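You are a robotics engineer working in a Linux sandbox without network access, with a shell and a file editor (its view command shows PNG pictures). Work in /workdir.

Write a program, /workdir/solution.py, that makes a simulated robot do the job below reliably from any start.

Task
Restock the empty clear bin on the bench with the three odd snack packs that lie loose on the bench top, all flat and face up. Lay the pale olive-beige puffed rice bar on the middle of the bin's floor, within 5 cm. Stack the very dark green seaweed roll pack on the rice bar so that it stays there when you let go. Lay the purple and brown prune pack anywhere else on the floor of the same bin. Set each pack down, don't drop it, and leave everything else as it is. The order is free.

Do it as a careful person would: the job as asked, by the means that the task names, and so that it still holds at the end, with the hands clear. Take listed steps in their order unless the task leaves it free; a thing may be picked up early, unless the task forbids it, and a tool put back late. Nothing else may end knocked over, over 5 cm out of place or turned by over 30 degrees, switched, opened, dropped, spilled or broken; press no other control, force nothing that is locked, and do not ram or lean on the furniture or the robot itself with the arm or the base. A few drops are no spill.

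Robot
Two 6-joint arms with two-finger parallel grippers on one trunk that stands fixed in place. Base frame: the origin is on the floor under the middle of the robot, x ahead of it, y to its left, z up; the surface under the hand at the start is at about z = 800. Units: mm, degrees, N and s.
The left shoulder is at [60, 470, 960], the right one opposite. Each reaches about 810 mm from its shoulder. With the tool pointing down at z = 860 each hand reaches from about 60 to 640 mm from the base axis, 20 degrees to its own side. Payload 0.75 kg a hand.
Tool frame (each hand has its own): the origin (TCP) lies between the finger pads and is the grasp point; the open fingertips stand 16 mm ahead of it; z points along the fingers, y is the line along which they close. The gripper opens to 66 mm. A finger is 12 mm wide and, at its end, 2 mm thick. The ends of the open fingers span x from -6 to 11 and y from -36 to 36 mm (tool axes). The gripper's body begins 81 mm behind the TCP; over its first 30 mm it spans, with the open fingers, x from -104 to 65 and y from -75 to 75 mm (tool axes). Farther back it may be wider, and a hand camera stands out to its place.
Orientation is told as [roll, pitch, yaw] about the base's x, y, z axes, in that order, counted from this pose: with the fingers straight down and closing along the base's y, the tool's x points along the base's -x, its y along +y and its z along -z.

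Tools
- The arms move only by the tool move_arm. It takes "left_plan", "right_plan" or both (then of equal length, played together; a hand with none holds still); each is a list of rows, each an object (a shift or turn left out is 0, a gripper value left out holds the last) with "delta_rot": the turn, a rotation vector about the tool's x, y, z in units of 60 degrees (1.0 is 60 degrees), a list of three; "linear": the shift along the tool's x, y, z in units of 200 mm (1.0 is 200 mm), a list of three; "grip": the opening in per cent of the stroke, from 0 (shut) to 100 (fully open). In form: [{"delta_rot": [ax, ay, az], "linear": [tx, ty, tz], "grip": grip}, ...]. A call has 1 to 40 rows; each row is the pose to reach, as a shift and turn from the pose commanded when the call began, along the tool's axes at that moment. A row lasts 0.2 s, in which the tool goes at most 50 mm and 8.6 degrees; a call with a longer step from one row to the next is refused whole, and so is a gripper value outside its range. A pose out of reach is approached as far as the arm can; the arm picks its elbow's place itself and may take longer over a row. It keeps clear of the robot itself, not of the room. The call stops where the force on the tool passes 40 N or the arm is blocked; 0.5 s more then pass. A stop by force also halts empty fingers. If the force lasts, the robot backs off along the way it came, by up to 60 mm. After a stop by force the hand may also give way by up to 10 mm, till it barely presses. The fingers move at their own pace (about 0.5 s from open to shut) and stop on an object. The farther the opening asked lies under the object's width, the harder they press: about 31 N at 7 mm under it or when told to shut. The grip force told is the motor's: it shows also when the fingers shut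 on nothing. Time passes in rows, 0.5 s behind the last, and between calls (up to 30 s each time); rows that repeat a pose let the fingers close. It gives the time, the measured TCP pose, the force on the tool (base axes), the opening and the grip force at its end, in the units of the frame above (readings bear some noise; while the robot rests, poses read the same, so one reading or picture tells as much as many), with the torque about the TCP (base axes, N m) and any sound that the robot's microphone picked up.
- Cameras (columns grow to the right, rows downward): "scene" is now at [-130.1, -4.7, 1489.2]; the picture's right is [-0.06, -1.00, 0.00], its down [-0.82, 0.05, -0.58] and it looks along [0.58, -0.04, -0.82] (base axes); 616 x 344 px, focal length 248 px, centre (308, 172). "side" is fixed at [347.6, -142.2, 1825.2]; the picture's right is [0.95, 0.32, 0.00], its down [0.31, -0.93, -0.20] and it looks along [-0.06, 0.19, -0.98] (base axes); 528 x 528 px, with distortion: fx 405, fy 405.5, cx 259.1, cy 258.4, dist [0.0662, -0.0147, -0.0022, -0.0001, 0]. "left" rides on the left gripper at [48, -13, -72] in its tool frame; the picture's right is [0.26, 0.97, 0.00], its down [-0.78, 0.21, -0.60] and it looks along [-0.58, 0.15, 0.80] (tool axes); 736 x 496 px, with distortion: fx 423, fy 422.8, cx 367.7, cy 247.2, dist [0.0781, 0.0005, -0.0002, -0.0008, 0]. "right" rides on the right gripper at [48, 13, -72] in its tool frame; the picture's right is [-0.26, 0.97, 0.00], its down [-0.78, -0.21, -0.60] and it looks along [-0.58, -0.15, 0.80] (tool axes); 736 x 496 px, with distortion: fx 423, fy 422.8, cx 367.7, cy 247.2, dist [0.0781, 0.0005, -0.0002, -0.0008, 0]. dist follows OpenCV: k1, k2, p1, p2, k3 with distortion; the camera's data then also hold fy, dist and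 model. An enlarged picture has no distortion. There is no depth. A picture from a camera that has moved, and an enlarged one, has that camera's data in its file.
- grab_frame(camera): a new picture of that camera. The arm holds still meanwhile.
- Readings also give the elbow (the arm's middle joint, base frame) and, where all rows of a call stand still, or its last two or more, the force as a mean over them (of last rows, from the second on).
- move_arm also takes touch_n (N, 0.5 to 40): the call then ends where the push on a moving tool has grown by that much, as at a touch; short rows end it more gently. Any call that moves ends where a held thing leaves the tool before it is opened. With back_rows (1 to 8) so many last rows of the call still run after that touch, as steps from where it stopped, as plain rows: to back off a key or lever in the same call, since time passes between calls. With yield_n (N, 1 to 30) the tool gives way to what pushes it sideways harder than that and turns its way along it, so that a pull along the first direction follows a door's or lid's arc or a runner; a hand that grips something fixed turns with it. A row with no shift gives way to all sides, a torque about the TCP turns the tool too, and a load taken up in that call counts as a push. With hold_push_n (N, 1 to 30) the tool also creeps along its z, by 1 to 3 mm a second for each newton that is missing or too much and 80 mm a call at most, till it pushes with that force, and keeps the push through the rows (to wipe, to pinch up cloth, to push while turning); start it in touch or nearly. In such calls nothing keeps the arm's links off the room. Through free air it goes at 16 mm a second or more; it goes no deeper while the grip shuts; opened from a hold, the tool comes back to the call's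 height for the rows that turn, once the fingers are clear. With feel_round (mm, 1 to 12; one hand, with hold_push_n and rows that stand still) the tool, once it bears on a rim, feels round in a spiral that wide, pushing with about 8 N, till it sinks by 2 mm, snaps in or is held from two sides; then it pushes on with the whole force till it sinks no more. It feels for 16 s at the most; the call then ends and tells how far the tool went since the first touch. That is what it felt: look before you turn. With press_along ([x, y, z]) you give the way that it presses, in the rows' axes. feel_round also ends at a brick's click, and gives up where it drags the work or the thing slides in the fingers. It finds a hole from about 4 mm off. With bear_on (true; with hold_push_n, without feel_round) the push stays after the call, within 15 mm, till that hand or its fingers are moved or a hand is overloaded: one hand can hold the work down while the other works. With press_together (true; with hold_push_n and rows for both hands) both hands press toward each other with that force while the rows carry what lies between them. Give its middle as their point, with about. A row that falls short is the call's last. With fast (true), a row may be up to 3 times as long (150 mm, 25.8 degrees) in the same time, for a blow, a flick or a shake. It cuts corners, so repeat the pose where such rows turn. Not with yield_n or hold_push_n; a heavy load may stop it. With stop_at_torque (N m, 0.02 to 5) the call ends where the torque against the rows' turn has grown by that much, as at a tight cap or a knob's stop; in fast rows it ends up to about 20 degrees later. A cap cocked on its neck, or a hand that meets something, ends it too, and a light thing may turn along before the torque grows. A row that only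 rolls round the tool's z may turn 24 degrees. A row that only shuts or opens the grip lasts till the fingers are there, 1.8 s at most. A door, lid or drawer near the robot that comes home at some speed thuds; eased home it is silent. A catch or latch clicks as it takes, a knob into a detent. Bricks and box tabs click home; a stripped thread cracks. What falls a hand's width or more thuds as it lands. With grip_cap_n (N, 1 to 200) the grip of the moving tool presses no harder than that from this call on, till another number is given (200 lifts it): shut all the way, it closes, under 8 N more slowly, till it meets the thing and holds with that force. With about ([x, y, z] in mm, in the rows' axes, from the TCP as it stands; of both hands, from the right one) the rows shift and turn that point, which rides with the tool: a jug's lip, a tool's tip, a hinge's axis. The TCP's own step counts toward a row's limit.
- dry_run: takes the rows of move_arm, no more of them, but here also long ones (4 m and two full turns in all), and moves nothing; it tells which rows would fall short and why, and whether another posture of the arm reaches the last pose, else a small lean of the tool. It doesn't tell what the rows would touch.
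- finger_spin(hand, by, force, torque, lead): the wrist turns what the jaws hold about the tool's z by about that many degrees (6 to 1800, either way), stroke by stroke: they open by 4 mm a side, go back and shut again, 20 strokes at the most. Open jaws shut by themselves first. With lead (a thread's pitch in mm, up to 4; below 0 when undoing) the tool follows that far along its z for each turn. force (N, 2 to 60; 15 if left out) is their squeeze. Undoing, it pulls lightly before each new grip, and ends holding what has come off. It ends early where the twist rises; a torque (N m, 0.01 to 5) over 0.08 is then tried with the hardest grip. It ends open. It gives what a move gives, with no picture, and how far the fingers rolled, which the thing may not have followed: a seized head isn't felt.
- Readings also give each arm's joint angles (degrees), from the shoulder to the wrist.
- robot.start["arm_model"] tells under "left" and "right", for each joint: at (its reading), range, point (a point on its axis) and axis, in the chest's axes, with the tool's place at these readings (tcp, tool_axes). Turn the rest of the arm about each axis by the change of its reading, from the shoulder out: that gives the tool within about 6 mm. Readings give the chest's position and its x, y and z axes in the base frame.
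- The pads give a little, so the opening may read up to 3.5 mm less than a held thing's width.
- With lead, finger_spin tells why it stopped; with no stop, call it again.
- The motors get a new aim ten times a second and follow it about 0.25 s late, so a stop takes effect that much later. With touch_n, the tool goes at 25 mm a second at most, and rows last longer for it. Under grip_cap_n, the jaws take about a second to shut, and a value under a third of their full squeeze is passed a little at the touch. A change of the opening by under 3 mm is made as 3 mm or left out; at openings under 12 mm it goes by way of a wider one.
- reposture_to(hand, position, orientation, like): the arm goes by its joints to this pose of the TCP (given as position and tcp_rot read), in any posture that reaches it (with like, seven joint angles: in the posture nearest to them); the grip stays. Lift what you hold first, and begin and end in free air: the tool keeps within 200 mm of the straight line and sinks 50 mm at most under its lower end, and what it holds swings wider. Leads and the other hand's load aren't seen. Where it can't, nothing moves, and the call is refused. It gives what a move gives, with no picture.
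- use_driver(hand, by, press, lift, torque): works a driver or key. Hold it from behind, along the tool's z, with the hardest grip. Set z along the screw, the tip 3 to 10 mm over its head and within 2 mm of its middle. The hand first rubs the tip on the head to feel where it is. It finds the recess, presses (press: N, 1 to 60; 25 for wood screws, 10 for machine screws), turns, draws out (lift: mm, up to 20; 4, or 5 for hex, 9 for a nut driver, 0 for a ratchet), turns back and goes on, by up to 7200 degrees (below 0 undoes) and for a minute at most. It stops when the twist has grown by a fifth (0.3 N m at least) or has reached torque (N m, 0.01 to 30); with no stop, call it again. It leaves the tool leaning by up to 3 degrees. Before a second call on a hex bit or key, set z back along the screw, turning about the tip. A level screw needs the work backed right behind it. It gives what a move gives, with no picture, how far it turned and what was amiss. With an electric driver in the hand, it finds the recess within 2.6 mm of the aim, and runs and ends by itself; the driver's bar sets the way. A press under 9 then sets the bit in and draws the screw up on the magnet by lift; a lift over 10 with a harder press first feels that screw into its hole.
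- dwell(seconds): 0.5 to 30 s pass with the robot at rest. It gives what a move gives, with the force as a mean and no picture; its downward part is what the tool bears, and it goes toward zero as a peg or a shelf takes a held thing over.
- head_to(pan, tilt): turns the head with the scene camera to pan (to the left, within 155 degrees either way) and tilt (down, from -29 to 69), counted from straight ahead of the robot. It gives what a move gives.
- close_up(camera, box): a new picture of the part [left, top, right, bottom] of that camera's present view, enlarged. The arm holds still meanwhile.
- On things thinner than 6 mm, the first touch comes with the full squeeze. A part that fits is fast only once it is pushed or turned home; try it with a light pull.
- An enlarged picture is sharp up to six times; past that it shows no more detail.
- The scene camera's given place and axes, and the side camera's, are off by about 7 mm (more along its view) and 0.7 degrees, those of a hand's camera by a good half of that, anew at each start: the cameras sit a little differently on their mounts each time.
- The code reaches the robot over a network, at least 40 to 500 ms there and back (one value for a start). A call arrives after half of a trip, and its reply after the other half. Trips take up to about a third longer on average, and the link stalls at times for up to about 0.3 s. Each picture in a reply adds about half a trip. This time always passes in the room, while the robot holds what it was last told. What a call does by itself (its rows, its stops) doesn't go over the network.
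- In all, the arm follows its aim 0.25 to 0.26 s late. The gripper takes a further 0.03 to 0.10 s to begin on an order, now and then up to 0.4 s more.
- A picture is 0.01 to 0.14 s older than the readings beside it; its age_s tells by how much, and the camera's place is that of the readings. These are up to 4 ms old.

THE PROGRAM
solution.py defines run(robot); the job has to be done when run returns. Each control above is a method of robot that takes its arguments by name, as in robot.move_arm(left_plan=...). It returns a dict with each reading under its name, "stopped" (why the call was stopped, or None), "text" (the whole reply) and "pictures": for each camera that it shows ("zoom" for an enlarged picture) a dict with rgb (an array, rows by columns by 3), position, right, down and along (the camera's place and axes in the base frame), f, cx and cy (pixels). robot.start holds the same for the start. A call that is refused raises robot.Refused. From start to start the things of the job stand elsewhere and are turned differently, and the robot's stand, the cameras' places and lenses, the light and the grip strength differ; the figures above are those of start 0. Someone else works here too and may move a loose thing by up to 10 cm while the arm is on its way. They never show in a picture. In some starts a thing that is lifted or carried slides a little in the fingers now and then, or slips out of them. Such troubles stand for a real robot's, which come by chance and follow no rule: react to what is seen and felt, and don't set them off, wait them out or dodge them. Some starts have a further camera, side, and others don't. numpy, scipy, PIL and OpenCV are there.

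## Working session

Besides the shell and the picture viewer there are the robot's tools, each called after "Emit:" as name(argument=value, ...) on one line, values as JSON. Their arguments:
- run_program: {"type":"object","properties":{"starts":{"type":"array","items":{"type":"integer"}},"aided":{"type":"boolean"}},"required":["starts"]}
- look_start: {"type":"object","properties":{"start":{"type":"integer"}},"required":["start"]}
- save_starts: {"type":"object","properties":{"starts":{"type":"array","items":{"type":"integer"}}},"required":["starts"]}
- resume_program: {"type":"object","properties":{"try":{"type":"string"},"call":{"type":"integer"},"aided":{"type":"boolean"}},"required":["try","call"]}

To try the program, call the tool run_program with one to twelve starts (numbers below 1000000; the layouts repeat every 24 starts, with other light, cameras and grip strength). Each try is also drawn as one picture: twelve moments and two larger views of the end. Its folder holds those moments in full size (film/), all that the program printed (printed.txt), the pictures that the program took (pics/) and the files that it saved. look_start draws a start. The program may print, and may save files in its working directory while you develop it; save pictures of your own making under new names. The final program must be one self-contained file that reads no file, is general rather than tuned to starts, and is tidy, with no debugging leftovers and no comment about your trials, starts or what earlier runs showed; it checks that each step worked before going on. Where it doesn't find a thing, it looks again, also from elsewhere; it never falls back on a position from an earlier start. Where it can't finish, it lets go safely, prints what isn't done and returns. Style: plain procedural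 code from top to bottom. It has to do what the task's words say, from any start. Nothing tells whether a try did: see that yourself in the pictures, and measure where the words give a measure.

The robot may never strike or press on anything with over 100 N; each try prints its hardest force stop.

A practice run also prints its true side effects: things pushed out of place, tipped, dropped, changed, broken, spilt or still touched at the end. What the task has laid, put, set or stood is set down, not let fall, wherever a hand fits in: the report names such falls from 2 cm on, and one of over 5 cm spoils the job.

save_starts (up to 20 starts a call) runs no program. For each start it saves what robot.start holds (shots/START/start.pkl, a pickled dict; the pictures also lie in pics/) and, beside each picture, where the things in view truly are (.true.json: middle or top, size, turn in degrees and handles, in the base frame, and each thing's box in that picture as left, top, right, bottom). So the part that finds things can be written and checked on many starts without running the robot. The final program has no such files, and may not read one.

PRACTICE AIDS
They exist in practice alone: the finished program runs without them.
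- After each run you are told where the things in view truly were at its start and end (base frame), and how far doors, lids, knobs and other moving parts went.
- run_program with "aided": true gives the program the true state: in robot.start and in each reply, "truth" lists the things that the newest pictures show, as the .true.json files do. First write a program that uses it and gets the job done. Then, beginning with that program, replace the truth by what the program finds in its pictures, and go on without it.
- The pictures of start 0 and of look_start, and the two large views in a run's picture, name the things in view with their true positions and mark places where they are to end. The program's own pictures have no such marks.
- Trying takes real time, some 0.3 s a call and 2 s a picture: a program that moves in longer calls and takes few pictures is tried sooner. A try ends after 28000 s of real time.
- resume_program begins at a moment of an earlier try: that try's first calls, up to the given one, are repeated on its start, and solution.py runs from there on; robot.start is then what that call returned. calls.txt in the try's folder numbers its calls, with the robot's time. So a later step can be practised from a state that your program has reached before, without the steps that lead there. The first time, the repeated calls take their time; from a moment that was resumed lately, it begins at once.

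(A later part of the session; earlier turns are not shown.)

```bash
            weight = border * np.exp(-0.5 * ((steps - (slope @ change)[:, None]) / spread) ** 2)
            aim = weight @ steps / (weight.sum(1) + 1e-9)
            trust = weight.sum(1) / (weight.sum(1) + 0.2) / (2 * spread) ** 2
            change = np.linalg.solve(slope.T * trust @ slope + np.diag(1 / np.square(slack)),
                                     slope.T @ (trust * aim) - off / np.square(slack))
        rot, pos = Rotation.from_rotvec(change[3:], degrees=True).as_matrix() @ rot, pos + change[:3]
    shown = seen[:, len(steps) // 2]
    return (rot, pos), (weight.sum(1)[shown] > 0.2).sum() / max(shown.sum(), 1), shown.mean()


def fit_pack(cam, usable, name, pose, slack, pinch=0.0):
    """Fits a pack's outline, telling the pack from what lies round it by the colours of this very picture."""
    rim, ahead = pack_outline(name, pinch)
    cells = np.int32(np.clip((tones(cam, 1.5) - [1.5, -1.2, -1.4]) / [0.2, 0.06, 0.06], 0, 39)) @ [1600, 40, 1]
    start = pose
    for margin in (8, 3):
        scale = cam['f'] / max((pose[1] - cam['position']) @ cam['along'], 50)
        mask = silhouette(cam, rim @ pose[0].T + pose[1])
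        depth = (cv2.distanceTransform(mask, cv2.DIST_L2, 3) - cv2.distanceTransform(1 - mask, cv2.DIST_L2, 3)) / scale
        own, other = [ndimage.gaussian_filter(np.bincount(cells[zone & (usable > 0)], minlength=40 ** 3)
                                              .reshape(40, 40, 40) / (zone.sum() + 1.0), 0.8).ravel()
                      for zone in (depth > margin / 2 + pinch, (depth < -margin / 2) & (depth > -20))]
        inside = ((own + 1e-7) / (own + other + 2e-7))[cells]
        pose, fit, shown = fit_outline(cam, inside, usable, rim, ahead, pose, start, slack, int(margin * scale) + 6)
    return pose, fit, shown


def as_pack(rot, pos):
    return np.r_[pos, np.degrees(np.arctan2(rot[1, 0], rot[0, 0])), np.degrees(np.arccos(min(rot[2, 2], 1)))]


def search_pack(cam, usable, name, middle, half, yaws):
    """The best match of a pack's colours within 'half' of the point 'middle': its score and the pack."""
    xs, ys = [middle[k] + np.arange(-half[k] - 66, half[k] + 67, 3.0) for k in (0, 1)]
    grid = np.stack(np.broadcast_arrays(xs[None], ys[:, None], middle[2] + PACK_SIZE[name][2] / 4), -1)
    pixels = project(cam, grid)
    seen = np.float32(sample(usable, pixels) > 0.9)
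    best = 0.0, np.r_[middle, 0, 0]
    if seen.sum() < 300:
        return best
    colours = sample(tones(cam, 1.2 * cam['f'] / np.linalg.norm(middle - cam['position'])), pixels)
    colours -= bench_tone(colours[seen > 0])
    likes = [np.float32(seen * np.exp(-0.25 * (((colours - mean) / spread) ** 2).sum(-1))) for mean, spread in PRINT[name]]
    for yaw in yaws:
        u, v = np.tensordot(turn('z', -yaw)[:2, :2], np.meshgrid(np.arange(-66, 67, 3), np.arange(-66, 67, 3)), 1)
        main, mark = print_regions(name, u, v)
        ring = (np.abs(u) < 62) & (np.abs(v) < 39) & ~((np.abs(u) < 54) & (np.abs(v) < 31))
        in_main, in_mark, shown, in_ring, ring_shown = [
            cv2.matchTemplate(image, np.float32(region), cv2.TM_CCORR) for image, region in
            ((likes[0], main), (likes[1], mark), (seen, main | mark), (likes[0], ring), (seen, ring))]
        score = (in_main + in_mark) / (0.75 * shown + 0.25 * (main | mark).sum()) - 0.6 * in_ring / (ring_shown + 20)
        if score.max() > best[0]:
            row, column = np.unravel_index(score.argmax(), score.shape)
            best = float(score.max()), np.array([xs[column + 22], ys[row + 22], middle[2], yaw, 0])
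    return best


def line_maps(cam):
    """How much each pixel looks like a thin dark line on a plain ground, for twelve directions."""
    light = tones(cam, 0.5)[..., 0]
    x, y = np.meshgrid(np.arange(-10, 11), np.arange(-10, 11))
    maps = []
    for angle in np.radians(np.arange(0, 180, 15)):
        along, across = x * np.cos(angle) + y * np.sin(angle), (y * np.cos(angle) - x * np.sin(angle)) / 1.4
        bell = np.exp(-0.5 * (across ** 2 + (along / 4) ** 2))
        kernel = (across ** 2 - (across ** 2 * bell).sum() / bell.sum()) * bell
        maps.append(cv2.filter2D(light, -1, kernel / bell.sum()))
    maps = np.array(maps)
    busy = cv2.GaussianBlur(np.abs(maps).mean(0), (0, 0), 6) + 2 * np.percentile(np.abs(maps), 40) + 1e-5
    return np.clip(maps / busy / 2, 0, 1)


def match_bin(cam, maps, middle, xs, ys, yaws):
    """For each yaw, the shift from 'middle' at which the bin's wires lie best on lines: (score, x, y, yaw), best first."""
    points, ahead, number = bin_wires()
    share = np.eye(number.max() + 1)[number] / np.bincount(number)
    places = middle + np.array([(x, y, 0) for x in xs for y in ys])
    found = []
    for yaw in yaws:
        world = places[:, None] + points @ turn('z', yaw).T
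        pixels = project(cam, world)
        along = project(cam, world + ahead @ turn('z', yaw).T) - pixels
        way = np.int32(np.round(np.degrees(np.arctan2(along[..., 1], along[..., 0])) / 15)) % 12
        column, row = np.int32(np.clip(pixels.round(), 0, np.array(maps.shape[:0:-1]) - 1)).transpose(2, 0, 1)
        score = np.sqrt(maps[way, row, column] @ share + 0.05) @ np.bincount(number) / len(number)
        found.append((score.max(), *places[score.argmax(), :2], yaw))
    return sorted(found, reverse=True)


def label_seen(cam, x, y, yaw):
    """How well the place of the front wall's label card stands out in colour from the bin's floor."""
    card = [[(-160, u, v) for u in range(-30, 31, 6)] for v in range(45, 85, 5)]
    floor = [[(u, v, 0) for u in range(-140, 141, 10)] for v in range(-90, 91, 10)]
    card, floor = [sample(tones(cam)[..., 2], project(cam, np.array(p) @ turn('z', yaw).T + [x, y, BENCH_Z]))
                   for p in (card, floor)]
    return np.clip(np.abs(card - np.median(floor)) / 0.15, 0, 1).mean()


def search_bin(cam, middle, half, yaws):
    """The best match of the clear bin, either way round, within 'half' of the place 'middle': its score and the bin."""
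    maps, near, found = line_maps(cam), np.arange(-8, 8.1, 1.6), []
    wide = ndimage.maximum_filter(maps, (1, 5, 5))
    xs, ys = [np.arange(-h, h + 1, 7) for h in half]
    for flip in (0, 180):
        for _, x, y, yaw in match_bin(cam, wide, np.r_[middle, BENCH_Z], xs, ys, yaws + flip)[:3]:
            for z in BENCH_Z + np.array([-14, 0, 14]):
                start = along_ray(cam, np.array([x, y, BENCH_Z]), z)
                score, *place, turned = match_bin(cam, maps, start, near, near, yaw + np.arange(-2, 2.1, 0.5))[0]
                place = along_ray(cam, np.r_[place, z], BENCH_Z)[:2]
                found.append((score + 0.2 * label_seen(cam, *place, turned), *place, turned))
    return max(found)[0], np.array(max(found)[1:])


def clutter_map(job, cam):
    """For several heights, the distance to whatever else may stand that high on the bench.

    A column is taken as filled as far up as the camera sees no bench behind it. The green tray is known to be low."""
    grid = CLUTTER_CORNER + np.moveaxis(np.indices((100, 200, 7)), 0, -1) * CLUTTER_CELL
    pixels = project(cam, grid)
    colours = tones(cam, 1.5)
    colours -= bench_tone(sample(colours, pixels[20:60, 30:170, 0]).reshape(-1, 3))
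    busy = np.uint8((np.hypot(colours[..., 1], colours[..., 2]) > 0.11) | (colours[..., 0] < -0.55))
    for name, pack in job['packs'].items():
        busy &= 1 - pack_silhouette(cam, name, pack, 7)
    busy &= 1 - silhouette(cam, from_bin(job, bin_wires()[0]), 2)
    busy = cv2.morphologyEx(busy, cv2.MORPH_CLOSE, np.ones((15, 15)))
    filled = np.cumprod(sample(busy, pixels.reshape(100, -1, 2)).reshape(100, 200, 7) > 0.5, 2) > 0
    job['bench'] = ndimage.distance_transform_edt(~filled[..., 0]) * CLUTTER_CELL[0]
    filled &= (np.cumsum(~filled[..., 0], 0) > 15)[..., None]
    green = ndimage.binary_opening(sample(colours[..., 1], pixels[..., 0, :]) < -0.3, iterations=1)
    if green.any():
        tray = cv2.fillConvexPoly(np.zeros(green.shape, np.uint8), cv2.convexHull(cv2.findNonZero(np.uint8(green))), 1)
        filled[ndimage.binary_dilation(tray, iterations=4), 2:] = False
    filled[-1] = True
    return np.dstack([ndimage.distance_transform_edt(~f) - ndimage.distance_transform_edt(f)
                      for f in np.moveaxis(filled, 2, 0)]) * CLUTTER_CELL[0]


def clutter_cells(job, points):
    cells = np.int32(np.floor((points - CLUTTER_CORNER) / CLUTTER_CELL + [0.5, 0.5, 0]))
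    return tuple(np.moveaxis(np.clip(cells, 0, np.array(job['clutter'].shape) - 1), -1, 0))


# Planning

def pull_in(hand, places, axes, extra=0):
    """The nearest places at the same height that the tool reaches."""
    wrist = places - WRIST * axes[:, 2] - SHOULDER[hand]
    out = np.linalg.norm(wrist[..., :2], axis=-1, keepdims=True)
    limit = np.sqrt(np.maximum((REACH + extra) ** 2 - wrist[..., 2:] ** 2, 200.0 ** 2))
    return places + wrist * [1, 1, 0] * (np.clip(out, 160, limit) / out - 1)


def within_reach(hand, places, axes):
    """Whether the arm gets there with its wrist joints well inside their ranges and clear of the trunk."""
    wrist = places - WRIST * axes[:, 2] - SHOULDER[hand]
    out, span = np.linalg.norm(wrist[:, :2], axis=1), np.linalg.norm(wrist, axis=1)
    slope = np.arctan2(wrist[:, 2], out) - np.arccos(np.minimum((span ** 2 + 300 ** 2 - 306 ** 2) / (600 * span), 1))
    forearm = np.c_[wrist[:, :2] * (np.cos(slope) / out)[:, None], np.sin(slope)]
    hinge = np.cross(forearm, axes[:, 2])
    bend = np.degrees(np.arccos(np.clip(forearm @ axes[:, 2], -1, 1)))
    twist = np.degrees(np.arccos(hinge @ axes[:, 1] / (np.linalg.norm(hinge, axis=1) + 1e-9)))
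    yaw = np.degrees(np.arctan2(-axes[0, 1], axes[1, 1]))
    return ((span <= REACH) & (out > 180) & (wrist[:, 0] > 80) & (bend > 25) & (bend < 118) & (twist < 155)
            & (np.abs(wrap(yaw - bearing(hand, places))) < 150))


def grasp_offset(name, lean):
    """From a lying pack's middle to the TCP, for a tool yaw of zero."""
    angle = np.radians(lean)
    back = 16 + (TIP_GAP + 5 * abs(np.sin(angle)) - PACK_SIZE[name][2] / 2) / np.cos(angle)
    return np.array([2 - back * np.sin(angle), 0, back * np.cos(angle)])


def grasp_pose(hand, name, pack, lean, turned, ahead=0):
    """The hand's pose at a pack, turned from its long axis and shifted along the tool's own heading."""
    yaw = pack[3] + turned
    return unwound(hand, np.r_[pack[:3] + turn('z', yaw) @ (grasp_offset(name, lean) + [ahead, 0, 0]), 0, lean, yaw])


def room(job, hand, places, axes, way, others, load=()):
    """The room that the hand and its load have at these TCP places, and on the way there from the direction 'way'."""
    result = np.full(len(places), -99.0)
    ok = within_reach(hand, places, axes)
    if ok.any():
        shape = np.float32([*(job['hull'][hand] @ axes.T), *load])
        inside = in_bin(job, places[ok])
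        gaps = []
        for back in (90, 45, 0):
            points = np.float32(pull_in(hand, places[ok] + back * way, axes))[:, None] + shape[shape[:, 2] < 160 - back]
            gaps.append(gap_to_box(points, job['bin'], BIN_HALF, wall_top, np.where(inside, -1, 1)[:, None]) - 2)
            if not inside.all():
                gaps.append(job['clutter'][clutter_cells(job, points)].min(-1) * 0.7 + 6)
        result[ok] = np.min(gaps + [gap_to_pack(points, pack) + 6 for pack in others], axis=0)
    return result


def risk(gap):
    return np.exp(-np.maximum(gap, -40) / 8)


def other_packs(job, name):
    """The packs that are in the way of this one; what lies under it is not."""
    own = job['packs'].get(name)
    return [pack for other, pack in job['packs'].items() if other != name and (own is None or pack[2] > own[2] - 8)]


def pose_risk(job, hand, name, pose):
    axes = tool_axes(pose)
    return risk(room(job, hand, pose[None, :3], axes, -axes[:, 2], other_packs(job, name))[0] + 5)


def pick_options(job, name, pack):
    """The ways to take a pack, as (risk, hand, lean, turn)."""
    options = [(pose_risk(job, hand, name, grasp_pose(hand, name, pack, lean, turned)) + 0.0008 * abs(lean - 5),
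                hand, lean, turned) for hand, lean, turned in itertools.product(SHOULDER, LEANS, (0, 180))]
    return sorted(option for option in options if option[0] < 100)


def lay_options(job, name, picks, spots, others):
    """For each tool yaw (TURNS from the bin's) and spot: the least risk of taking the pack and laying it there, and how."""
    least = np.full((len(TURNS), len(spots)), 1e3)
    how = np.zeros(least.shape + (2,), int)
    for hand, lean in itertools.product({pick[1] for pick in picks}, LEANS):
        cost, k = min((pick[0] + 0.0002 * (pick[2] - lean) ** 2 + 0.001 * max(abs(pick[2] - lean) - 20, 0) ** 2, k)
                      for k, pick in enumerate(picks) if pick[1] == hand)
        for j, yaw in enumerate(job['bin'][2] + TURNS):
            offset = turn('z', yaw) @ grasp_offset(name, lean)
            axes, load = tool_axes([0, 0, 0, 0, lean, yaw]), pack_rim(np.r_[-offset, yaw])
            total = cost + risk(room(job, hand, spots + offset, axes, UP, others, load))
            how[j, total < least[j]] = k, lean
            least[j] = np.minimum(least[j], total)
    return least, how


def floor_spots(job, name, half):
    grid = [(x, y, 0) for x in range(-half[0], half[0] + 1, 12) for y in range(-half[1], half[1] + 1, 12)]
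    return from_bin(job, grid) + UP * (FLOOR_Z - BENCH_Z + PACK_SIZE[name][2] / 2)


def crossing_cost(yaws, yaw):
    return 0.04 * np.sin(np.radians(yaws - yaw)) ** 2


def later_risk(job, spots):
    """For each yaw and spot of the rice bar, the risk that is left for stacking on it and for the prune pack."""
    total, yaws = np.zeros((len(TURNS), len(spots))), job['bin'][2] + TURNS
    picks = {name: [(min(pick[0], 0.2), *pick[1:]) for pick in pick_options(job, name, job['packs'][name])]
             for name in ('seaweed', 'prune') if name in job['packs']}
    if picks.get('seaweed'):
        least = lay_options(job, 'seaweed', picks['seaweed'], spots + STACK_RISE * UP, [])[0]
        total += [(least + crossing_cost(yaws, yaw)[:, None]).min(0) for yaw in yaws]
    if picks.get('prune'):
        free = floor_spots(job, 'prune', (120, 72))
        least = lay_options(job, 'prune', picks['prune'], free, [])[0]
        j, k = np.nonzero(least < least.min() + 1)
        shape = [*pack_rim(np.zeros(4)), (0, 38, 0), (0, -38, 0)]
        points = np.float32([shape @ turn('z', yaw).T for yaw in yaws])[j] + np.float32(free[k])[:, None]
        total += [[(least[j, k] + risk(gap_to_pack(points, np.r_[spot, yaw]) + 6)).min() for spot in spots] for yaw in yaws]
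    return total


def plan_lay(job, name, goal, picks):
    """The safest way to get a pack to its goal ('middle', 'stack' or 'aside'): its pick, and its spot, lean and yaw."""
    others, yaws = [pack for other, pack in job['packs'].items() if other != name], job['bin'][2] + TURNS
    if goal == 'middle':
        spots = floor_spots(job, name, (24, 24))
        spots = spots[np.linalg.norm(bin_local(job, spots), axis=1) < 28]
        extra = later_risk(job, spots) + 0.0001 * (bin_local(job, spots) ** 2).sum(1)
    elif goal == 'stack':
        rice = job['packs']['rice']
        spots, others = rice[None, :3] + STACK_RISE * UP, [pack for pack in others if pack is not rice]
        extra = crossing_cost(yaws, rice[3])[:, None]
    else:
        spots, extra = floor_spots(job, name, (120, 72)), 0
    least, how = lay_options(job, name, picks, spots, others)
    j, k = np.unravel_index((least + extra).argmin(), least.shape)
    yaw = yaws[j]
    if goal == 'stack' and abs(wrap(2 * (rice[3] - yaw))) < 16:
        yaw += wrap(2 * (rice[3] - yaw)) / 2
    note(job, 'plan', name, goal, 'risk', least[j, k].round(2), (least + extra).min().round(2), np.round(picks[how[j, k, 0]][0], 2), picks[how[j, k, 0]][1:], bin_local(job, spots[k]).round(), how[j, k, 1], TURNS[j])
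    return {'risk': least[j, k], 'pick': picks[how[j, k, 0]], 'spot': spots[k], 'lean': how[j, k, 1], 'yaw': yaw}


def plan_push(job, name):
    """The safest way to slide a pack to where the hand fits round it: (risk, hand, lean, turn, start, end), or None."""
    pack, options = job['packs'][name], []
    for heading, distance in itertools.product((0, 90, 180, 270), (40, 65)):
        after = pack + np.r_[turn('z', pack[3] + heading)[:, 0] * distance, 0, 0]
        inside = in_bin(job, pack)
        gaps = [gap_to_box(pack_rim(after), job['bin'], BIN_HALF, np.inf, -1 if inside else 1)]
        gaps += [gap_between(after, other) for other in other_packs(job, name)]
        picks = pick_options(job, name, after)
        if not picks or min(gaps) < 8 or not (inside or job['bench'][clutter_cells(job, after[:3])[:2]] > 35):
            continue
        behind = PACK_HALF[heading % 180 // 90] + 16
        for hand, lean, sign in itertools.product(SHOULDER, LEANS, (1, -1)):
            turned, start, end = heading + 90 - 90 * sign, -sign * behind, sign * (distance - behind + 10)
            cost = sum(pose_risk(job, hand, name, grasp_pose(hand, name, pack, lean, turned, ahead)) for ahead in (start, end))
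            cost += picks[0][0] + 0.001 * abs(lean) + 0.0003 * distance + (0.05 if heading % 180 == 0 else 0)
            options.append((cost, hand, lean, turned, start, end))
    return min(options, default=None)


# Moving

def read_pose(job, hand):
    back, roll, yaw = Rotation.from_euler('xyz', job['read'][hand + '_tcp_rot'], degrees=True).as_euler('yxz', degrees=True)
    return unwound(hand, np.array([*job['read'][hand + '_position'], roll, -back, yaw]))


def move(job, hand, goals, step=40, opening=None):
    """Moves through these poses, kept within reach, by 'step' mm a row at most. False if stopped on the way."""
    poses, last = [job['aim'][hand]], job['aim'][hand]
    for goal in np.array(goals, float):
        count = max(np.linalg.norm(goal[:3] - last[:3]) / step, np.abs(goal[3:] - last[3:]).sum() / 7, 1)
        for pose in np.linspace(last, goal, int(np.ceil(count)) + 1)[1:]:
            pose = np.r_[pull_in(hand, pose[:3], tool_axes(pose), 8), pose[3:]]
            poses += list(np.linspace(poses[-1], pose, int(np.linalg.norm(pose[:3] - poses[-1][:3]) / 48) + 2)[1:])
        last = goal
    for first in range(0, len(poses) - 1, 40):
        part = poses[first:first + 41]
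        axes = tool_axes(part[0])
        rows = [{'linear': list((pose[:3] - part[0][:3]) @ axes / 200),
                 'delta_rot': list(Rotation.from_matrix(axes.T @ tool_axes(pose)).as_rotvec(degrees=True) / 60),
                 **({} if opening is None else {'grip': 100 * opening / OPEN})} for pose in part[1:]]
        job['read'] = job['robot'].move_arm(**{hand + '_plan': rows})
        job['aim'][hand] = part[-1]
        if job['read']['stopped'] or 'out of reach' in job['read']['text']:
            job['aim'][hand] = read_pose(job, hand)
            note(job, 'STOP', hand, job['read']['stopped'] or job['read']['text'][:300], job['aim'][hand].round(), job['read'][hand + '_ft_force'])
            return False
    return True


def settle(job, hand, goal, within=1.0, tries=5, step=12):
    """Leads the soft arm until its readings agree with the goal. False if it was stopped."""
    for _ in range(tries):
        error = goal - read_pose(job, hand)
        error[5] = wrap(error[5])
        if np.linalg.norm(error[:2]) < within and abs(error[2]) < 1.5 * within and np.abs(error[3:]).max() < 2 * within:
            break
        if not move(job, hand, [job['aim'][hand] + error], step):
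            return False
    return True


def rest(job):
    job['read'] = job['robot'].dwell(seconds=0.5)


def set_opening(job, hand, opening):
    move(job, hand, [job['aim'][hand]], opening=opening)
    rest(job)


def rise(job, hand):
    """Straight up to the height for travelling, slowly at first."""
    for _ in range(3):
        aim = job['aim'][hand]
        if aim[2] >= TRAVEL_Z - 1 or (move(job, hand, [raised(aim, min(aim[2] + 35, TRAVEL_Z))], 12)
                                      and move(job, hand, [raised(aim, TRAVEL_Z)], 30)):
            return True
    return False


def travel(job, hand, pose):
    """Over all things to the place above a pose."""
    return rise(job, hand) and move(job, hand, [raised(pose, max(pose[2], TRAVEL_Z))])


def park(job, hand):
    for _ in range(2):
        if np.abs(job['aim'][hand] - PARK[hand]).max() > 1 and rise(job, hand):
            aim = job['aim'][hand]
            move(job, hand, [raised(aim, max(aim[2], TRAVEL_Z + 40)), PARK[hand]])


# Looking

def zoom(job, place, focal):
    """An enlarged picture of the scene camera round a place, with this focal length."""
    cam = job['scene']
    size = np.array(cam['rgb'].shape[1::-1])
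    half = size / 2 * min(cam['f'] / focal, 1)
    middle = np.clip(project(cam, place) + 0.5, half, size - half)
    return job['robot'].close_up(camera='scene', box=[*(middle - half), *(middle + half)])['pictures']['zoom']


def aim_head(job, pan):
    job['read'] = job['robot'].head_to(pan=pan, tilt=54)
    job['scene'] = job['robot'].grab_frame(camera='scene')['pictures']['scene']


def hand_view(job, hand):
    """A picture of the hand's camera with its place in the tool frame, and the pixels that the fingers leave free.

    The camera's true seat is found from the open fingers, the only thing that is dark in all its pictures."""
    rest(job)
    rgb = job['robot'].grab_frame(camera=hand)['pictures'][hand]['rgb']
    opening = job['read'][hand + '_grip_width']
    if opening > OPEN - 1:
        given, straight = job['given'][hand], (np.eye(3), np.zeros(3))
        given['rgb'] = np.maximum(given['rgb'], rgb)
        light = tones(given)[..., 0]
        (rot, pos), fit, _ = fit_outline(given, light < np.percentile(light, 20) + 0.7, np.ones_like(light),
                                         *finger_outline(), straight, straight, [5, 5, 5, 0.3, 0.3, 0.3], 50)
        if fit >= job['eye'][hand].get('fit', 0) - 0.02:
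            job['eye'][hand] = dict(moved_camera(given, rot.T, -pos @ rot), fit=fit)
    cam = dict(job['eye'][hand], rgb=rgb)
    usable = np.ones(rgb.shape[:2], np.uint8)
    for side in (1, -1):
        c = finger_corners(opening, side)
        usable &= 1 - silhouette(cam, [*c, c[1] + (c[0] - c[1]) * 1.7, c[3] + (c[4] - c[3]) * 2.1], 3)
    return cam, usable


def look_close(job, hand, name, pack, radius, yaws=(-10, -5, 0, 5, 10)):
    """Where the hand's camera sees a pack that should be near the given place, by this arm's own readings, or None."""
    cam, usable = hand_view(job, hand)
    here = read_pose(job, hand)
    cam = moved_camera(cam, tool_axes(here), here[:3])
    score, rough = search_pack(cam, usable, name, pack[:3], (radius, radius), pack[3] + np.array(yaws))
    tilt = 4 + pack[4] / 2
    pose, fit, shown = fit_pack(cam, usable, name, (turn('z', rough[3]), rough[:3]), [15, 15, 8, tilt, tilt, 10])
    note(job, 'close', name, f'{score:.2f} {fit:.2f} {shown:.2f} eye {job["eye"][hand].get("fit", 0):.2f}', (as_pack(*pose) - pack).round(1), pic=(cam, name, pose))
    return as_pack(*pose) if score > 0.22 and fit > 0.7 and shown > 0.4 else None


def look_held(job, hand, name, held):
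    """The held pack's pose in the tool frame, or None if it is no longer between the fingers."""
    cam, usable = hand_view(job, hand)
    pinch = PACK_SIZE[name][1] / 2 - WAIST[name] - HOLD / 2
    pose, fit, shown = fit_pack(cam, usable, name, held, [10, 2, 6, 6, 15, 6], pinch)
    between = silhouette(cam, [(x, y, 5) for x in (-12, 14) for y in (-16, 16)]) > 0
    colours = tones(cam, 2)[between] - job['bench tone']
    like = np.max([np.exp(-0.125 * (((colours - mean) / spread) ** 2).sum(-1)) for mean, spread in PRINT[name]], 0).mean()
    note(job, 'held', name, f'{fit:.2f} {shown:.2f} like {like:.2f}', (pose[1] - held[1]).round(1), Rotation.from_matrix(pose[0] @ held[0].T).as_rotvec(degrees=True).round(), job['read'][hand + '_grip_width'], pic=(cam, name, pose), truth=name)
    return pose if fit > 0.55 else held if like > 0.5 else None


def find_bin(job):
    """Finds the bin, or follows it if it is known. False if it isn't seen."""
    if 'bin' in job:
        cam = zoom(job, np.r_[job['bin'][:2], 850], 560)
        score, found = search_bin(cam, job['bin'][:2], (105, 105), job['bin'][2] + np.arange(-15, 16, 3))
    else:
        cam = zoom(job, (410, 20, 850), 520)
        score, found = search_bin(cam, (415, 20), (126, 238), np.arange(-90, 90, 3))
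    note(job, 'bin', round(score, 2), found.round(1), pic=(cam, 'bin', (turn('z', found[2]), np.r_[found[:2], BENCH_Z])), truth='bin')
    if score < 0.72:
        return False
    if 'bin' in job and np.linalg.norm(found[:2] - job['bin'][:2]) < 4 and abs(wrap(found[2] - job['bin'][2])) < 2:
        return True
    for pack in job['packs'].values():
        if in_bin(job, pack):
            pack[:2] = found[:2] + turn('z', found[2])[:2, :2] @ bin_local(job, pack)
            pack[3] += found[2] - job['bin'][2]
    job['bin'] = found
    return True


def scene_usable(job, cam, hiding):
    usable = 1 - silhouette(cam, from_bin(job, [(-162, y, z) for y in (-40, 40) for z in (33, 92)]))
    for name, pack in hiding.items():
        usable &= 1 - pack_silhouette(cam, name, pack, 1)
    return usable


def measure_pack(job, name, rough, hiding):
    """A pack as an enlarged picture of the scene camera shows it near a rough place, or None."""
    cam = zoom(job, rough[:3], 1300)
    usable = scene_usable(job, cam, hiding)
    level = (FLOOR_Z if in_bin(job, rough) else BENCH_Z) + PACK_SIZE[name][2] / 2
    score, rough = search_pack(cam, usable, name, along_ray(cam, rough[:3], level), (18, 18), range(0, 360, 6))
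    pose, fit, shown = fit_pack(cam, usable, name, (turn('z', rough[3]), rough[:3]), [15, 15, 12, 6, 6, 10])
    pack = as_pack(pose[0], along_ray(cam, pose[1], level))
    note(job, 'scene', name, f'{score:.2f} {fit:.2f} {shown:.2f} dz {pose[1][2] - level:.0f}', pack.round(1), pic=(cam, name, pose), truth=name)
    return pack if score > 0.3 and fit > 0.6 and shown > 0.45 else None


def find_pack(job, wide, name, hiding):
    usable = scene_usable(job, wide, hiding)
    for _ in range(3):
        score, rough = search_pack(wide, usable, name, np.array([420, 0, BENCH_Z + 13]), (222, 522), range(0, 360, 8))
        if score < 0.22:
            break
        pack = measure_pack(job, name, rough, hiding)
        if pack is not None:
            return pack
        usable &= 1 - pack_silhouette(wide, name, rough)
    return None


def survey(job, pan):
    """Looks over the bench with the hands out of the way. False if the bin isn't seen."""
    for hand in PARK:
        park(job, hand)
    if job.get('pan') != pan:
        aim_head(job, pan)
        job['pan'] = pan
    if not find_bin(job):
        return False
    wide, found = zoom(job, (410, 0, BENCH_Z), 430), {}
    for name in ('seaweed', 'prune', 'rice'):
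        pack = find_pack(job, wide, name, found)
        if pack is not None:
            found[name] = pack
    rice = job['packs'].get('rice')
    if 'rice' not in found and rice is not None and any(gap_between(pack, rice) < -10 for pack in found.values()):
        found['rice'] = rice
    for name, under in (('seaweed', 'rice'), ('prune', 'rice'), ('seaweed', 'prune')):
        if name in found and under in found and gap_between(found[name], found[under]) < -10:
            top = along_ray(wide, found[name][:3], found[under][2] + STACK_RISE)
            borne = gap_to_box(top[None], found[under][[0, 1, 3]], PACK_HALF, np.inf) < -5
            found[name][:3] = top if borne else (top + found[name][:3]) / 2
    job['packs'] = found
    job['clutter'] = clutter_map(job, wide)
    note(job, 'packs', {k: v.round() for k, v in found.items()}, clutter=wide)
    return True


# Handling

def as_read(job, hand, pack):
    """A pack or spot of the scene camera, as this arm's readings would have it."""
    return pack + job['drift'][hand]


def close_in(job, hand, name, lean, turned, distances):
    """Comes down on a pack along the fingers, steering by the hand's camera. The pack by the arm's readings, or None."""
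    seen = job['packs'][name]
    pack = as_read(job, hand, seen)
    for distance in distances:
        goal = backed(grasp_pose(hand, name, pack, lean, turned), distance)
        if distance == distances[0]:
            arrived = travel(job, hand, goal) and move(job, hand, [goal], 25)
        else:
            arrived = settle(job, hand, goal, 3 if distance > 45 else 1.2)
        pack = look_close(job, hand, name, pack, 36 if distance == distances[0] else 15) if arrived else None
        if pack is None:
            return None
    drift = np.r_[pack[:3] - seen[:3], wrap(pack[3] - seen[3]), 0]
    note(job, 'drift', hand, drift.round(1))
    if np.linalg.norm(drift[:2] - job['drift'][hand][:2]) > 40:
        return None
    job['drift'][hand] = drift
    return pack


def push(job, name, hand, lean, turned, start, end):
    """Slides a pack sideways with both fingertips."""
    pack = close_in(job, hand, name, lean, turned, (95, 55))
    if pack is not None:
        first, last = [grasp_pose(hand, name, pack, lean, turned, ahead) for ahead in (start, end)]
        set_opening(job, hand, 40)
        if settle(job, hand, backed(first, 35), 2) and settle(job, hand, first, 2, 2, 5):
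            move(job, hand, [job['aim'][hand] + last - first], 8)
            move(job, hand, [job['aim'][hand] + (first - last) * 12 / abs(end - start)])
        rise(job, hand)
        set_opening(job, hand, OPEN)


def pick(job, name, hand, lean, turned):
    """Takes a pack across its width and lifts it. Its pose in the tool frame, or None."""
    pack = close_in(job, hand, name, lean, turned, (95, 50, 23))
    if pack is None:
        return None
    goal = grasp_pose(hand, name, pack, lean, turned)
    if not (settle(job, hand, backed(goal, 23), 1.2) and settle(job, hand, goal, 1.5, 2, 4)):
        return None
    here = read_pose(job, hand)
    note(job, 'at grasp', (here - goal).round(1), job['read'][hand + '_ft_force'])
    set_opening(job, hand, HOLD)
    note(job, 'shut', job['read'][hand + '_grip_width'], job['read'][hand + '_finger_force'])
    held = tool_axes(here).T @ turn('z', pack[3]), tool_axes(here).T @ (pack[:3] - here[:3] - 2 * UP)
    held = look_held(job, hand, name, held)
    if held is None or not rise(job, hand):
        return None
    return look_held(job, hand, name, held)


def lay_pose(job, hand, name, plan, held):
    """The hand's pose that sets the held pack on its spot, with the fingertips still clear of what is under it."""
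    *spot, yaw, _ = as_read(job, hand, np.r_[plan['spot'], plan['yaw'], 0])
    pose = np.r_[spot - tool_axes([0, 0, 0, 0, plan['lean'], yaw]) @ held[1] - 2 * UP, 0, plan['lean'], yaw]
    return unwound(hand, raised(pose, max(pose[2], spot[2] + grasp_offset(name, plan['lean'])[2] - 1)))


def still_there(job, goal):
    """Looks whether the bin, and the rice bar in it, are where they were."""
    before = job['bin']
    find_bin(job)
    if goal != 'middle' and 'rice' in job['packs']:
        rice = measure_pack(job, 'rice', job['packs']['rice'], {})
        if rice is not None and np.linalg.norm(rice[:2] - job['packs']['rice'][:2]) > 4:
            job['packs']['rice'] = rice
            return False
    return job['bin'] is before


def lay(job, name, goal, plan, held):
    """Carries the held pack into the bin and sets it down. False if it was lost or the hand was stopped."""
    hand = plan['pick'][1]
    for _ in range(3):
        arrived = travel(job, hand, lay_pose(job, hand, name, plan, held))
        held = look_held(job, hand, name, held)
        if held is None:
            return False
        if arrived and still_there(job, goal):
            break
        plan = plan_lay(job, name, goal, [plan['pick']])
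    pose = lay_pose(job, hand, name, plan, held)
    arrived = travel(job, hand, pose) and move(job, hand, [raised(pose, pose[2] + 40)], 20)
    held = look_held(job, hand, name, held)
    if held is None or not arrived:
        return False
    pose = lay_pose(job, hand, name, plan, held)
    if not settle(job, hand, raised(pose, pose[2] + 14), 1.5):
        return False
    settle(job, hand, pose, 1.5, 2, 3)
    note(job, 'down', (read_pose(job, hand) - pose).round(1), job['read'][hand + '_ft_force'])
    set_opening(job, hand, OPEN)
    return True


def transfer(job, name, goal):
    """One try at bringing a pack to its goal; where the hand doesn't fit round it, it is only slid clear."""
    picks = pick_options(job, name, job['packs'][name])
    plan = plan_lay(job, name, goal, picks) if picks else None
    if plan is None or plan['pick'][0] > 0.15:
        slide = plan_push(job, name)
        note(job, 'push', slide)
        if slide and slide[0] < (1 if plan is None else plan['pick'][0] + 0.1):
            push(job, name, *slide[1:])
            return
    if plan is None or plan['risk'] > 2:
        return
    hand = plan['pick'][1]
    drift = None
    if goal == 'stack':
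        if close_in(job, hand, 'rice', plan['lean'], plan['yaw'] - job['packs']['rice'][3], (100, 60, 42)) is not None:
            drift = job['drift'][hand]
    held = pick(job, name, *plan['pick'][1:])
    if drift is not None:
        job['drift'][hand] = drift
    if held is None or not lay(job, name, goal, plan, held):
        set_opening(job, hand, OPEN)
    rise(job, hand)


def amiss(job):
    """What is still to be done, in order, as (pack, goal)."""
    packs, todo = job['packs'], []
    lies = {name: name in packs and in_bin(job, packs[name]) and packs[name][4] < 20 for name in PACK_SIZE}
    if not (lies['rice'] and np.linalg.norm(bin_local(job, packs['rice'])) < 42):
        todo.append(('rice', 'middle'))
    if not (lies['prune'] and packs['prune'][2] < FLOOR_Z + 15):
        todo.append(('prune', 'aside'))
    if not (lies['seaweed'] and lies['rice'] and np.linalg.norm(packs['seaweed'][:2] - packs['rice'][:2]) < 18):
        todo.append(('seaweed', 'stack'))
    return todo


def run(robot):
    job = {'robot': robot, 'read': robot.start, 'packs': {}, 'aim': {}, 'given': {}, 'eye': {}, 'hull': {}, 'drift': {}}
    for hand in SHOULDER:
        pose = job['aim'][hand] = read_pose(job, hand)
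        job['given'][hand] = moved_camera(robot.start['pictures'][hand], tool_axes(pose).T, -pose[:3] @ tool_axes(pose))
        job['eye'][hand], job['hull'][hand], job['drift'][hand] = dict(job['given'][hand]), hand_hull(hand), np.zeros(5)
    for _ in range(8):
        if not survey(job, 0):
            break
        todo = amiss(job)
        note(job, 'TODO', todo)
        if not todo or todo[0][0] not in job['packs']:
            break
        transfer(job, *todo[0])
    for hand in PARK:
        park(job, hand)
    print(amiss(job))
E
python - <<'E'
s=open('src.py').read()
s=s.replace("""    cam = moved_camera(cam, tool_axes(here), here[:3])
    score, rough""","""    cam = moved_camera(cam, tool_axes(here), here[:3])
    job['bench tone'] = bench_tone(tones(cam)[usable > 0][::20])
    score, rough""")
open('src.py','w').write(s)
E
cat > dev.py <<'E'


np.set_printoptions(suppress=True, linewidth=200, precision=2)
_n = [0]
def true_of(reply):
    th = {}
    for t in reply.get('truth', []):
        if t['name'] == 'egg yolk cake bin' and 'top' in t: th['bin'] = (t['top'][0], t['top'][1], t.get('yaw', 0) + 90)
        for k in ('rice', 'seaweed', 'prune'):
            if k in t['name']: th[k] = tuple(int(v) for v in (*t['centre'], *([t['yaw']] if 'yaw' in t else [])))
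    return th
def note(job, *words, pic=None, truth=None, clutter=None):
    tail = ''
    if truth and 'truth' in job['read']: tail = 'T' + str(true_of(job['read']).get(truth))
    if pic:
        cam, name, pose = pic
        im = (255 * (cam['rgb'][..., ::-1] / 255.) ** 0.7).astype(np.uint8)
        pts = bin_wires()[0] if name == 'bin' else pack_outline(name, 5 if words[0] == 'held' else 0)[0][:, 0]
        for u in project(cam, pts @ pose[0].T + pose[1]): cv2.circle(im, np.int32(np.clip(u, -1e4, 1e4).round()), 1 if name == 'bin' else 2, (0, 0, 255), -1)
        _n[0] += 1; tail += f' #{_n[0]}'
        cv2.putText(im, f'{_n[0]} {words[0]}', (5, im.shape[0] - 8), 0, 0.9, (0, 255, 255), 2)
        cv2.imwrite(f'n{_n[0]:03d}.jpg', im)
    if clutter:
        _n[0] += 1; tail += f' #{_n[0]}'
        im = clutter['rgb'][..., ::-1].copy(); H = (job['clutter'] < 0).sum(2)
        for i, j in zip(*np.nonzero(H)):
            if i % 2 == 0 and j % 2 == 0: cv2.circle(im, np.int32(project(clutter, CLUTTER_CORNER + CLUTTER_CELL * [i, j, 0]).round()), 1, (255 - 36 * int(H[i, j]), 0, 36 * int(H[i, j])), -1)
        cv2.imwrite(f'n{_n[0]:03d}.jpg', im)
    line = ' '.join(map(str, (round(job['read']['t']), *words, tail))).replace('array', '').replace('np.float64', '').replace('np.int64', '')
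    open('notes.txt', 'a').write(' '.join(line.split()) + '\n')
E
python build.py src.py dev.py; python -c "import solution"
```

```text
(no output)
```

Emit:
run_program(starts=[12,13], aided=true)

```text
start 12: the program ran to its end; ended at 187 s after 162 calls; force stops 0; side effects: none; picture: runs/010_start12/film.png
truly, at the start (base frame, mm): puffed rice bar middle [321.0, 228.0, 814.0], turned -105.0 degrees; egg yolk cake bin top [400.0, 0.0, 804.0], turned -90.0 degrees; seaweed roll pack middle [433.0, -216.0, 811.0], turned -41.0 degrees; prune pack middle [276.0, -318.0, 811.0], turned -11.0 degrees; egg yolk cake bin middle [398.0, 0.0, 862.0], turned -90.0 degrees; cracker key middle [621.0, 23.0, 880.0], slid to -0.0 (shut 0.0, open 2.0); bayberry key middle [621.0, 65.0, 880.0], slid to -0.0 (shut 0.0, open 2.0); tare key middle [621.0, -19.0, 880.0], slid to -0.0 (shut 0.0, open 2.0); egg cake pack middle [556.0, -288.0, 819.0], turned -93.0 degrees; bayberry sachet middle [565.0, -187.0, 812.0], turned -86.0 degrees; egg cake key middle [621.0, 107.0, 880.0], slid to -0.0 (shut 0.0, open 2.0); print key middle [621.0, -61.0, 880.0], slid to -0.0 (shut 0.0, open 2.0); ginger key middle [621.0, 149.0, 880.0], slid to -0.0 (shut 0.0, open 2.0); returns tray middle [600.0, -245.0, 815.0], turned -90.0 degrees; wafer key middle [621.0, 191.0, 880.0], slid to -0.0 (shut 0.0, open 2.0); soda cracker pack middle [645.0, -290.0, 816.0], turned -88.0 degrees
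truly, at the end (base frame, mm): puffed rice bar middle [374.0, -11.0, 815.0]; egg yolk cake bin top [400.0, 0.0, 804.0], turned -90.0 degrees; seaweed roll pack middle [376.0, -11.0, 836.0]; prune pack middle [479.0, 29.0, 813.0]; bayberry sachet middle [567.0, 449.0, 880.0], turned 61.0 degrees; bayberry sachet middle [589.0, 466.0, 897.0], turned -92.0 degrees; bayberry sachet middle [563.0, 434.0, 846.0], turned -149.0 degrees; bayberry sachet middle [540.0, 338.0, 849.0], turned 173.0 degrees; bayberry sachet middle [624.0, 450.0, 905.0], turned -74.0 degrees; bayberry sachet middle [601.0, 451.0, 858.0], turned 82.0 degrees; bayberry sachet middle [570.0, 452.0, 813.0], turned 68.0 degrees; paper bag middle [590.0, -500.0, 890.0]; bayberry sachet middle [602.0, 345.0, 888.0], turned 150.0 degrees; bayberry sachet middle [553.0, 333.0, 825.0], turned -91.0 degrees; bayberry sachet middle [657.0, 467.0, 905.0], turned 88.0 degrees; bayberry sachet middle [604.0, 333.0, 848.0], turned 100.0 degrees
truly, parts that move: cracker key slides from 0 (shut) to 2 (open) mm: -0 at the start, -0 to -0 on the way, -0 at the end; bayberry key slides from 0 (shut) to 2 (open) mm: -0 at the start, -0 to -0 on the way, -0 at the end; tare key slides from 0 (shut) to 2 (open) mm: -0 at the start, -0 to -0 on the way, -0 at the end; egg cake key slides from 0 (shut) to 2 (open) mm: -0 at the start, -0 to -0 on the way, -0 at the end; print key slides from 0 (shut) to 2 (open) mm: -0 at the start, -0 to -0 on the way, -0 at the end; ginger key slides from 0 (shut) to 2 (open) mm: -0 at the start, -0 to -0 on the way, -0 at the end; wafer key slides from 0 (shut) to 2 (open) mm: -0 at the start, -0 to -0 on the way, -0 at the end; top middle bench drawer slides from 0 (shut) to 400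 (open) mm: 0 at the start, 0 to 0 on the way, 0 at the end
[]

start 13: the program ran to its end; ended at 287 s after 245 calls; force stops 0; side effects: seaweed was dropped, not set down; picture: runs/010_start13/film.png
truly, at the start (base frame, mm): puffed rice bar middle [512.0, 241.0, 814.0], turned 7.0 degrees; egg yolk cake bin top [419.0, 68.0, 804.0], turned 85.0 degrees; seaweed roll pack middle [480.0, -207.0, 811.0], turned -73.0 degrees; prune pack middle [348.0, -184.0, 811.0], turned -136.0 degrees; egg yolk cake bin middle [420.0, 68.0, 862.0], turned 85.0 degrees; egg cake key middle [671.0, 157.0, 880.0], slid to -0.0 (shut 0.0, open 2.0); ginger key middle [671.0, 199.0, 880.0], slid to -0.0 (shut 0.0, open 2.0); bayberry key middle [671.0, 115.0, 880.0], slid to -0.0 (shut 0.0, open 2.0); wafer key middle [671.0, 241.0, 880.0], slid to -0.0 (shut 0.0, open 2.0); cracker key middle [671.0, 73.0, 880.0], slid to -0.0 (shut 0.0, open 2.0); bayberry sachet middle [590.0, 388.0, 849.0], turned 173.0 degrees; tare key middle [671.0, 31.0, 880.0], slid to -0.0 (shut 0.0, open 2.0); bayberry sachet middle [603.0, 383.0, 825.0], turned -91.0 degrees; bayberry sachet middle [615.0, -137.0, 812.0], turned -86.0 degrees; print key middle [671.0, -11.0, 880.0], slid to -0.0 (shut 0.0, open 2.0); egg cake pack middle [606.0, -238.0, 819.0], turned -93.0 degrees
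truly, at the end (base frame, mm): puffed rice bar middle [427.0, 110.0, 816.0]; egg yolk cake bin top [419.0, 68.0, 804.0], turned 85.0 degrees; seaweed roll pack middle [400.0, 95.0, 829.0]; prune pack middle [325.0, 111.0, 813.0]; bayberry sachet middle [617.0, 499.0, 880.0], turned 61.0 degrees; bayberry sachet middle [590.0, 388.0, 849.0], turned 173.0 degrees; bayberry sachet middle [639.0, 516.0, 897.0], turned -92.0 degrees; bayberry sachet middle [613.0, 484.0, 846.0], turned -149.0 degrees; bayberry sachet middle [603.0, 383.0, 825.0], turned -91.0 degrees; bayberry sachet middle [652.0, 396.0, 888.0], turned 150.0 degrees; bayberry sachet middle [674.0, 500.0, 905.0], turned -74.0 degrees; bayberry sachet middle [651.0, 501.0, 858.0], turned 82.0 degrees; bayberry sachet middle [619.0, 502.0, 813.0], turned 68.0 degrees; paper bag middle [640.0, -450.0, 890.0]; bayberry sachet middle [654.0, 383.0, 848.0], turned 100.0 degrees; bayberry sachet middle [636.0, 401.0, 814.0], turned -144.0 degrees
truly, parts that move: egg cake key slides from 0 (shut) to 2 (open) mm: -0 at the start, -0 to -0 on the way, -0 at the end; ginger key slides from 0 (shut) to 2 (open) mm: -0 at the start, -0 to -0 on the way, -0 at the end; bayberry key slides from 0 (shut) to 2 (open) mm: -0 at the start, -0 to -0 on the way, -0 at the end; wafer key slides from 0 (shut) to 2 (open) mm: -0 at the start, -0 to -0 on the way, -0 at the end; cracker key slides from 0 (shut) to 2 (open) mm: -0 at the start, -0 to -0 on the way, -0 at the end; tare key slides from 0 (shut) to 2 (open) mm: -0 at the start, -0 to -0 on the way, -0 at the end; print key slides from 0 (shut) to 2 (open) mm: -0 at the start, -0 to -0 on the way, -0 at the end; top middle bench drawer slides from 0 (shut) to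 400 (open) mm: 0 at the start, 0 to 0 on the way, 0 at the end
[('rice', 'middle'), ('seaweed', 'stack')]
```

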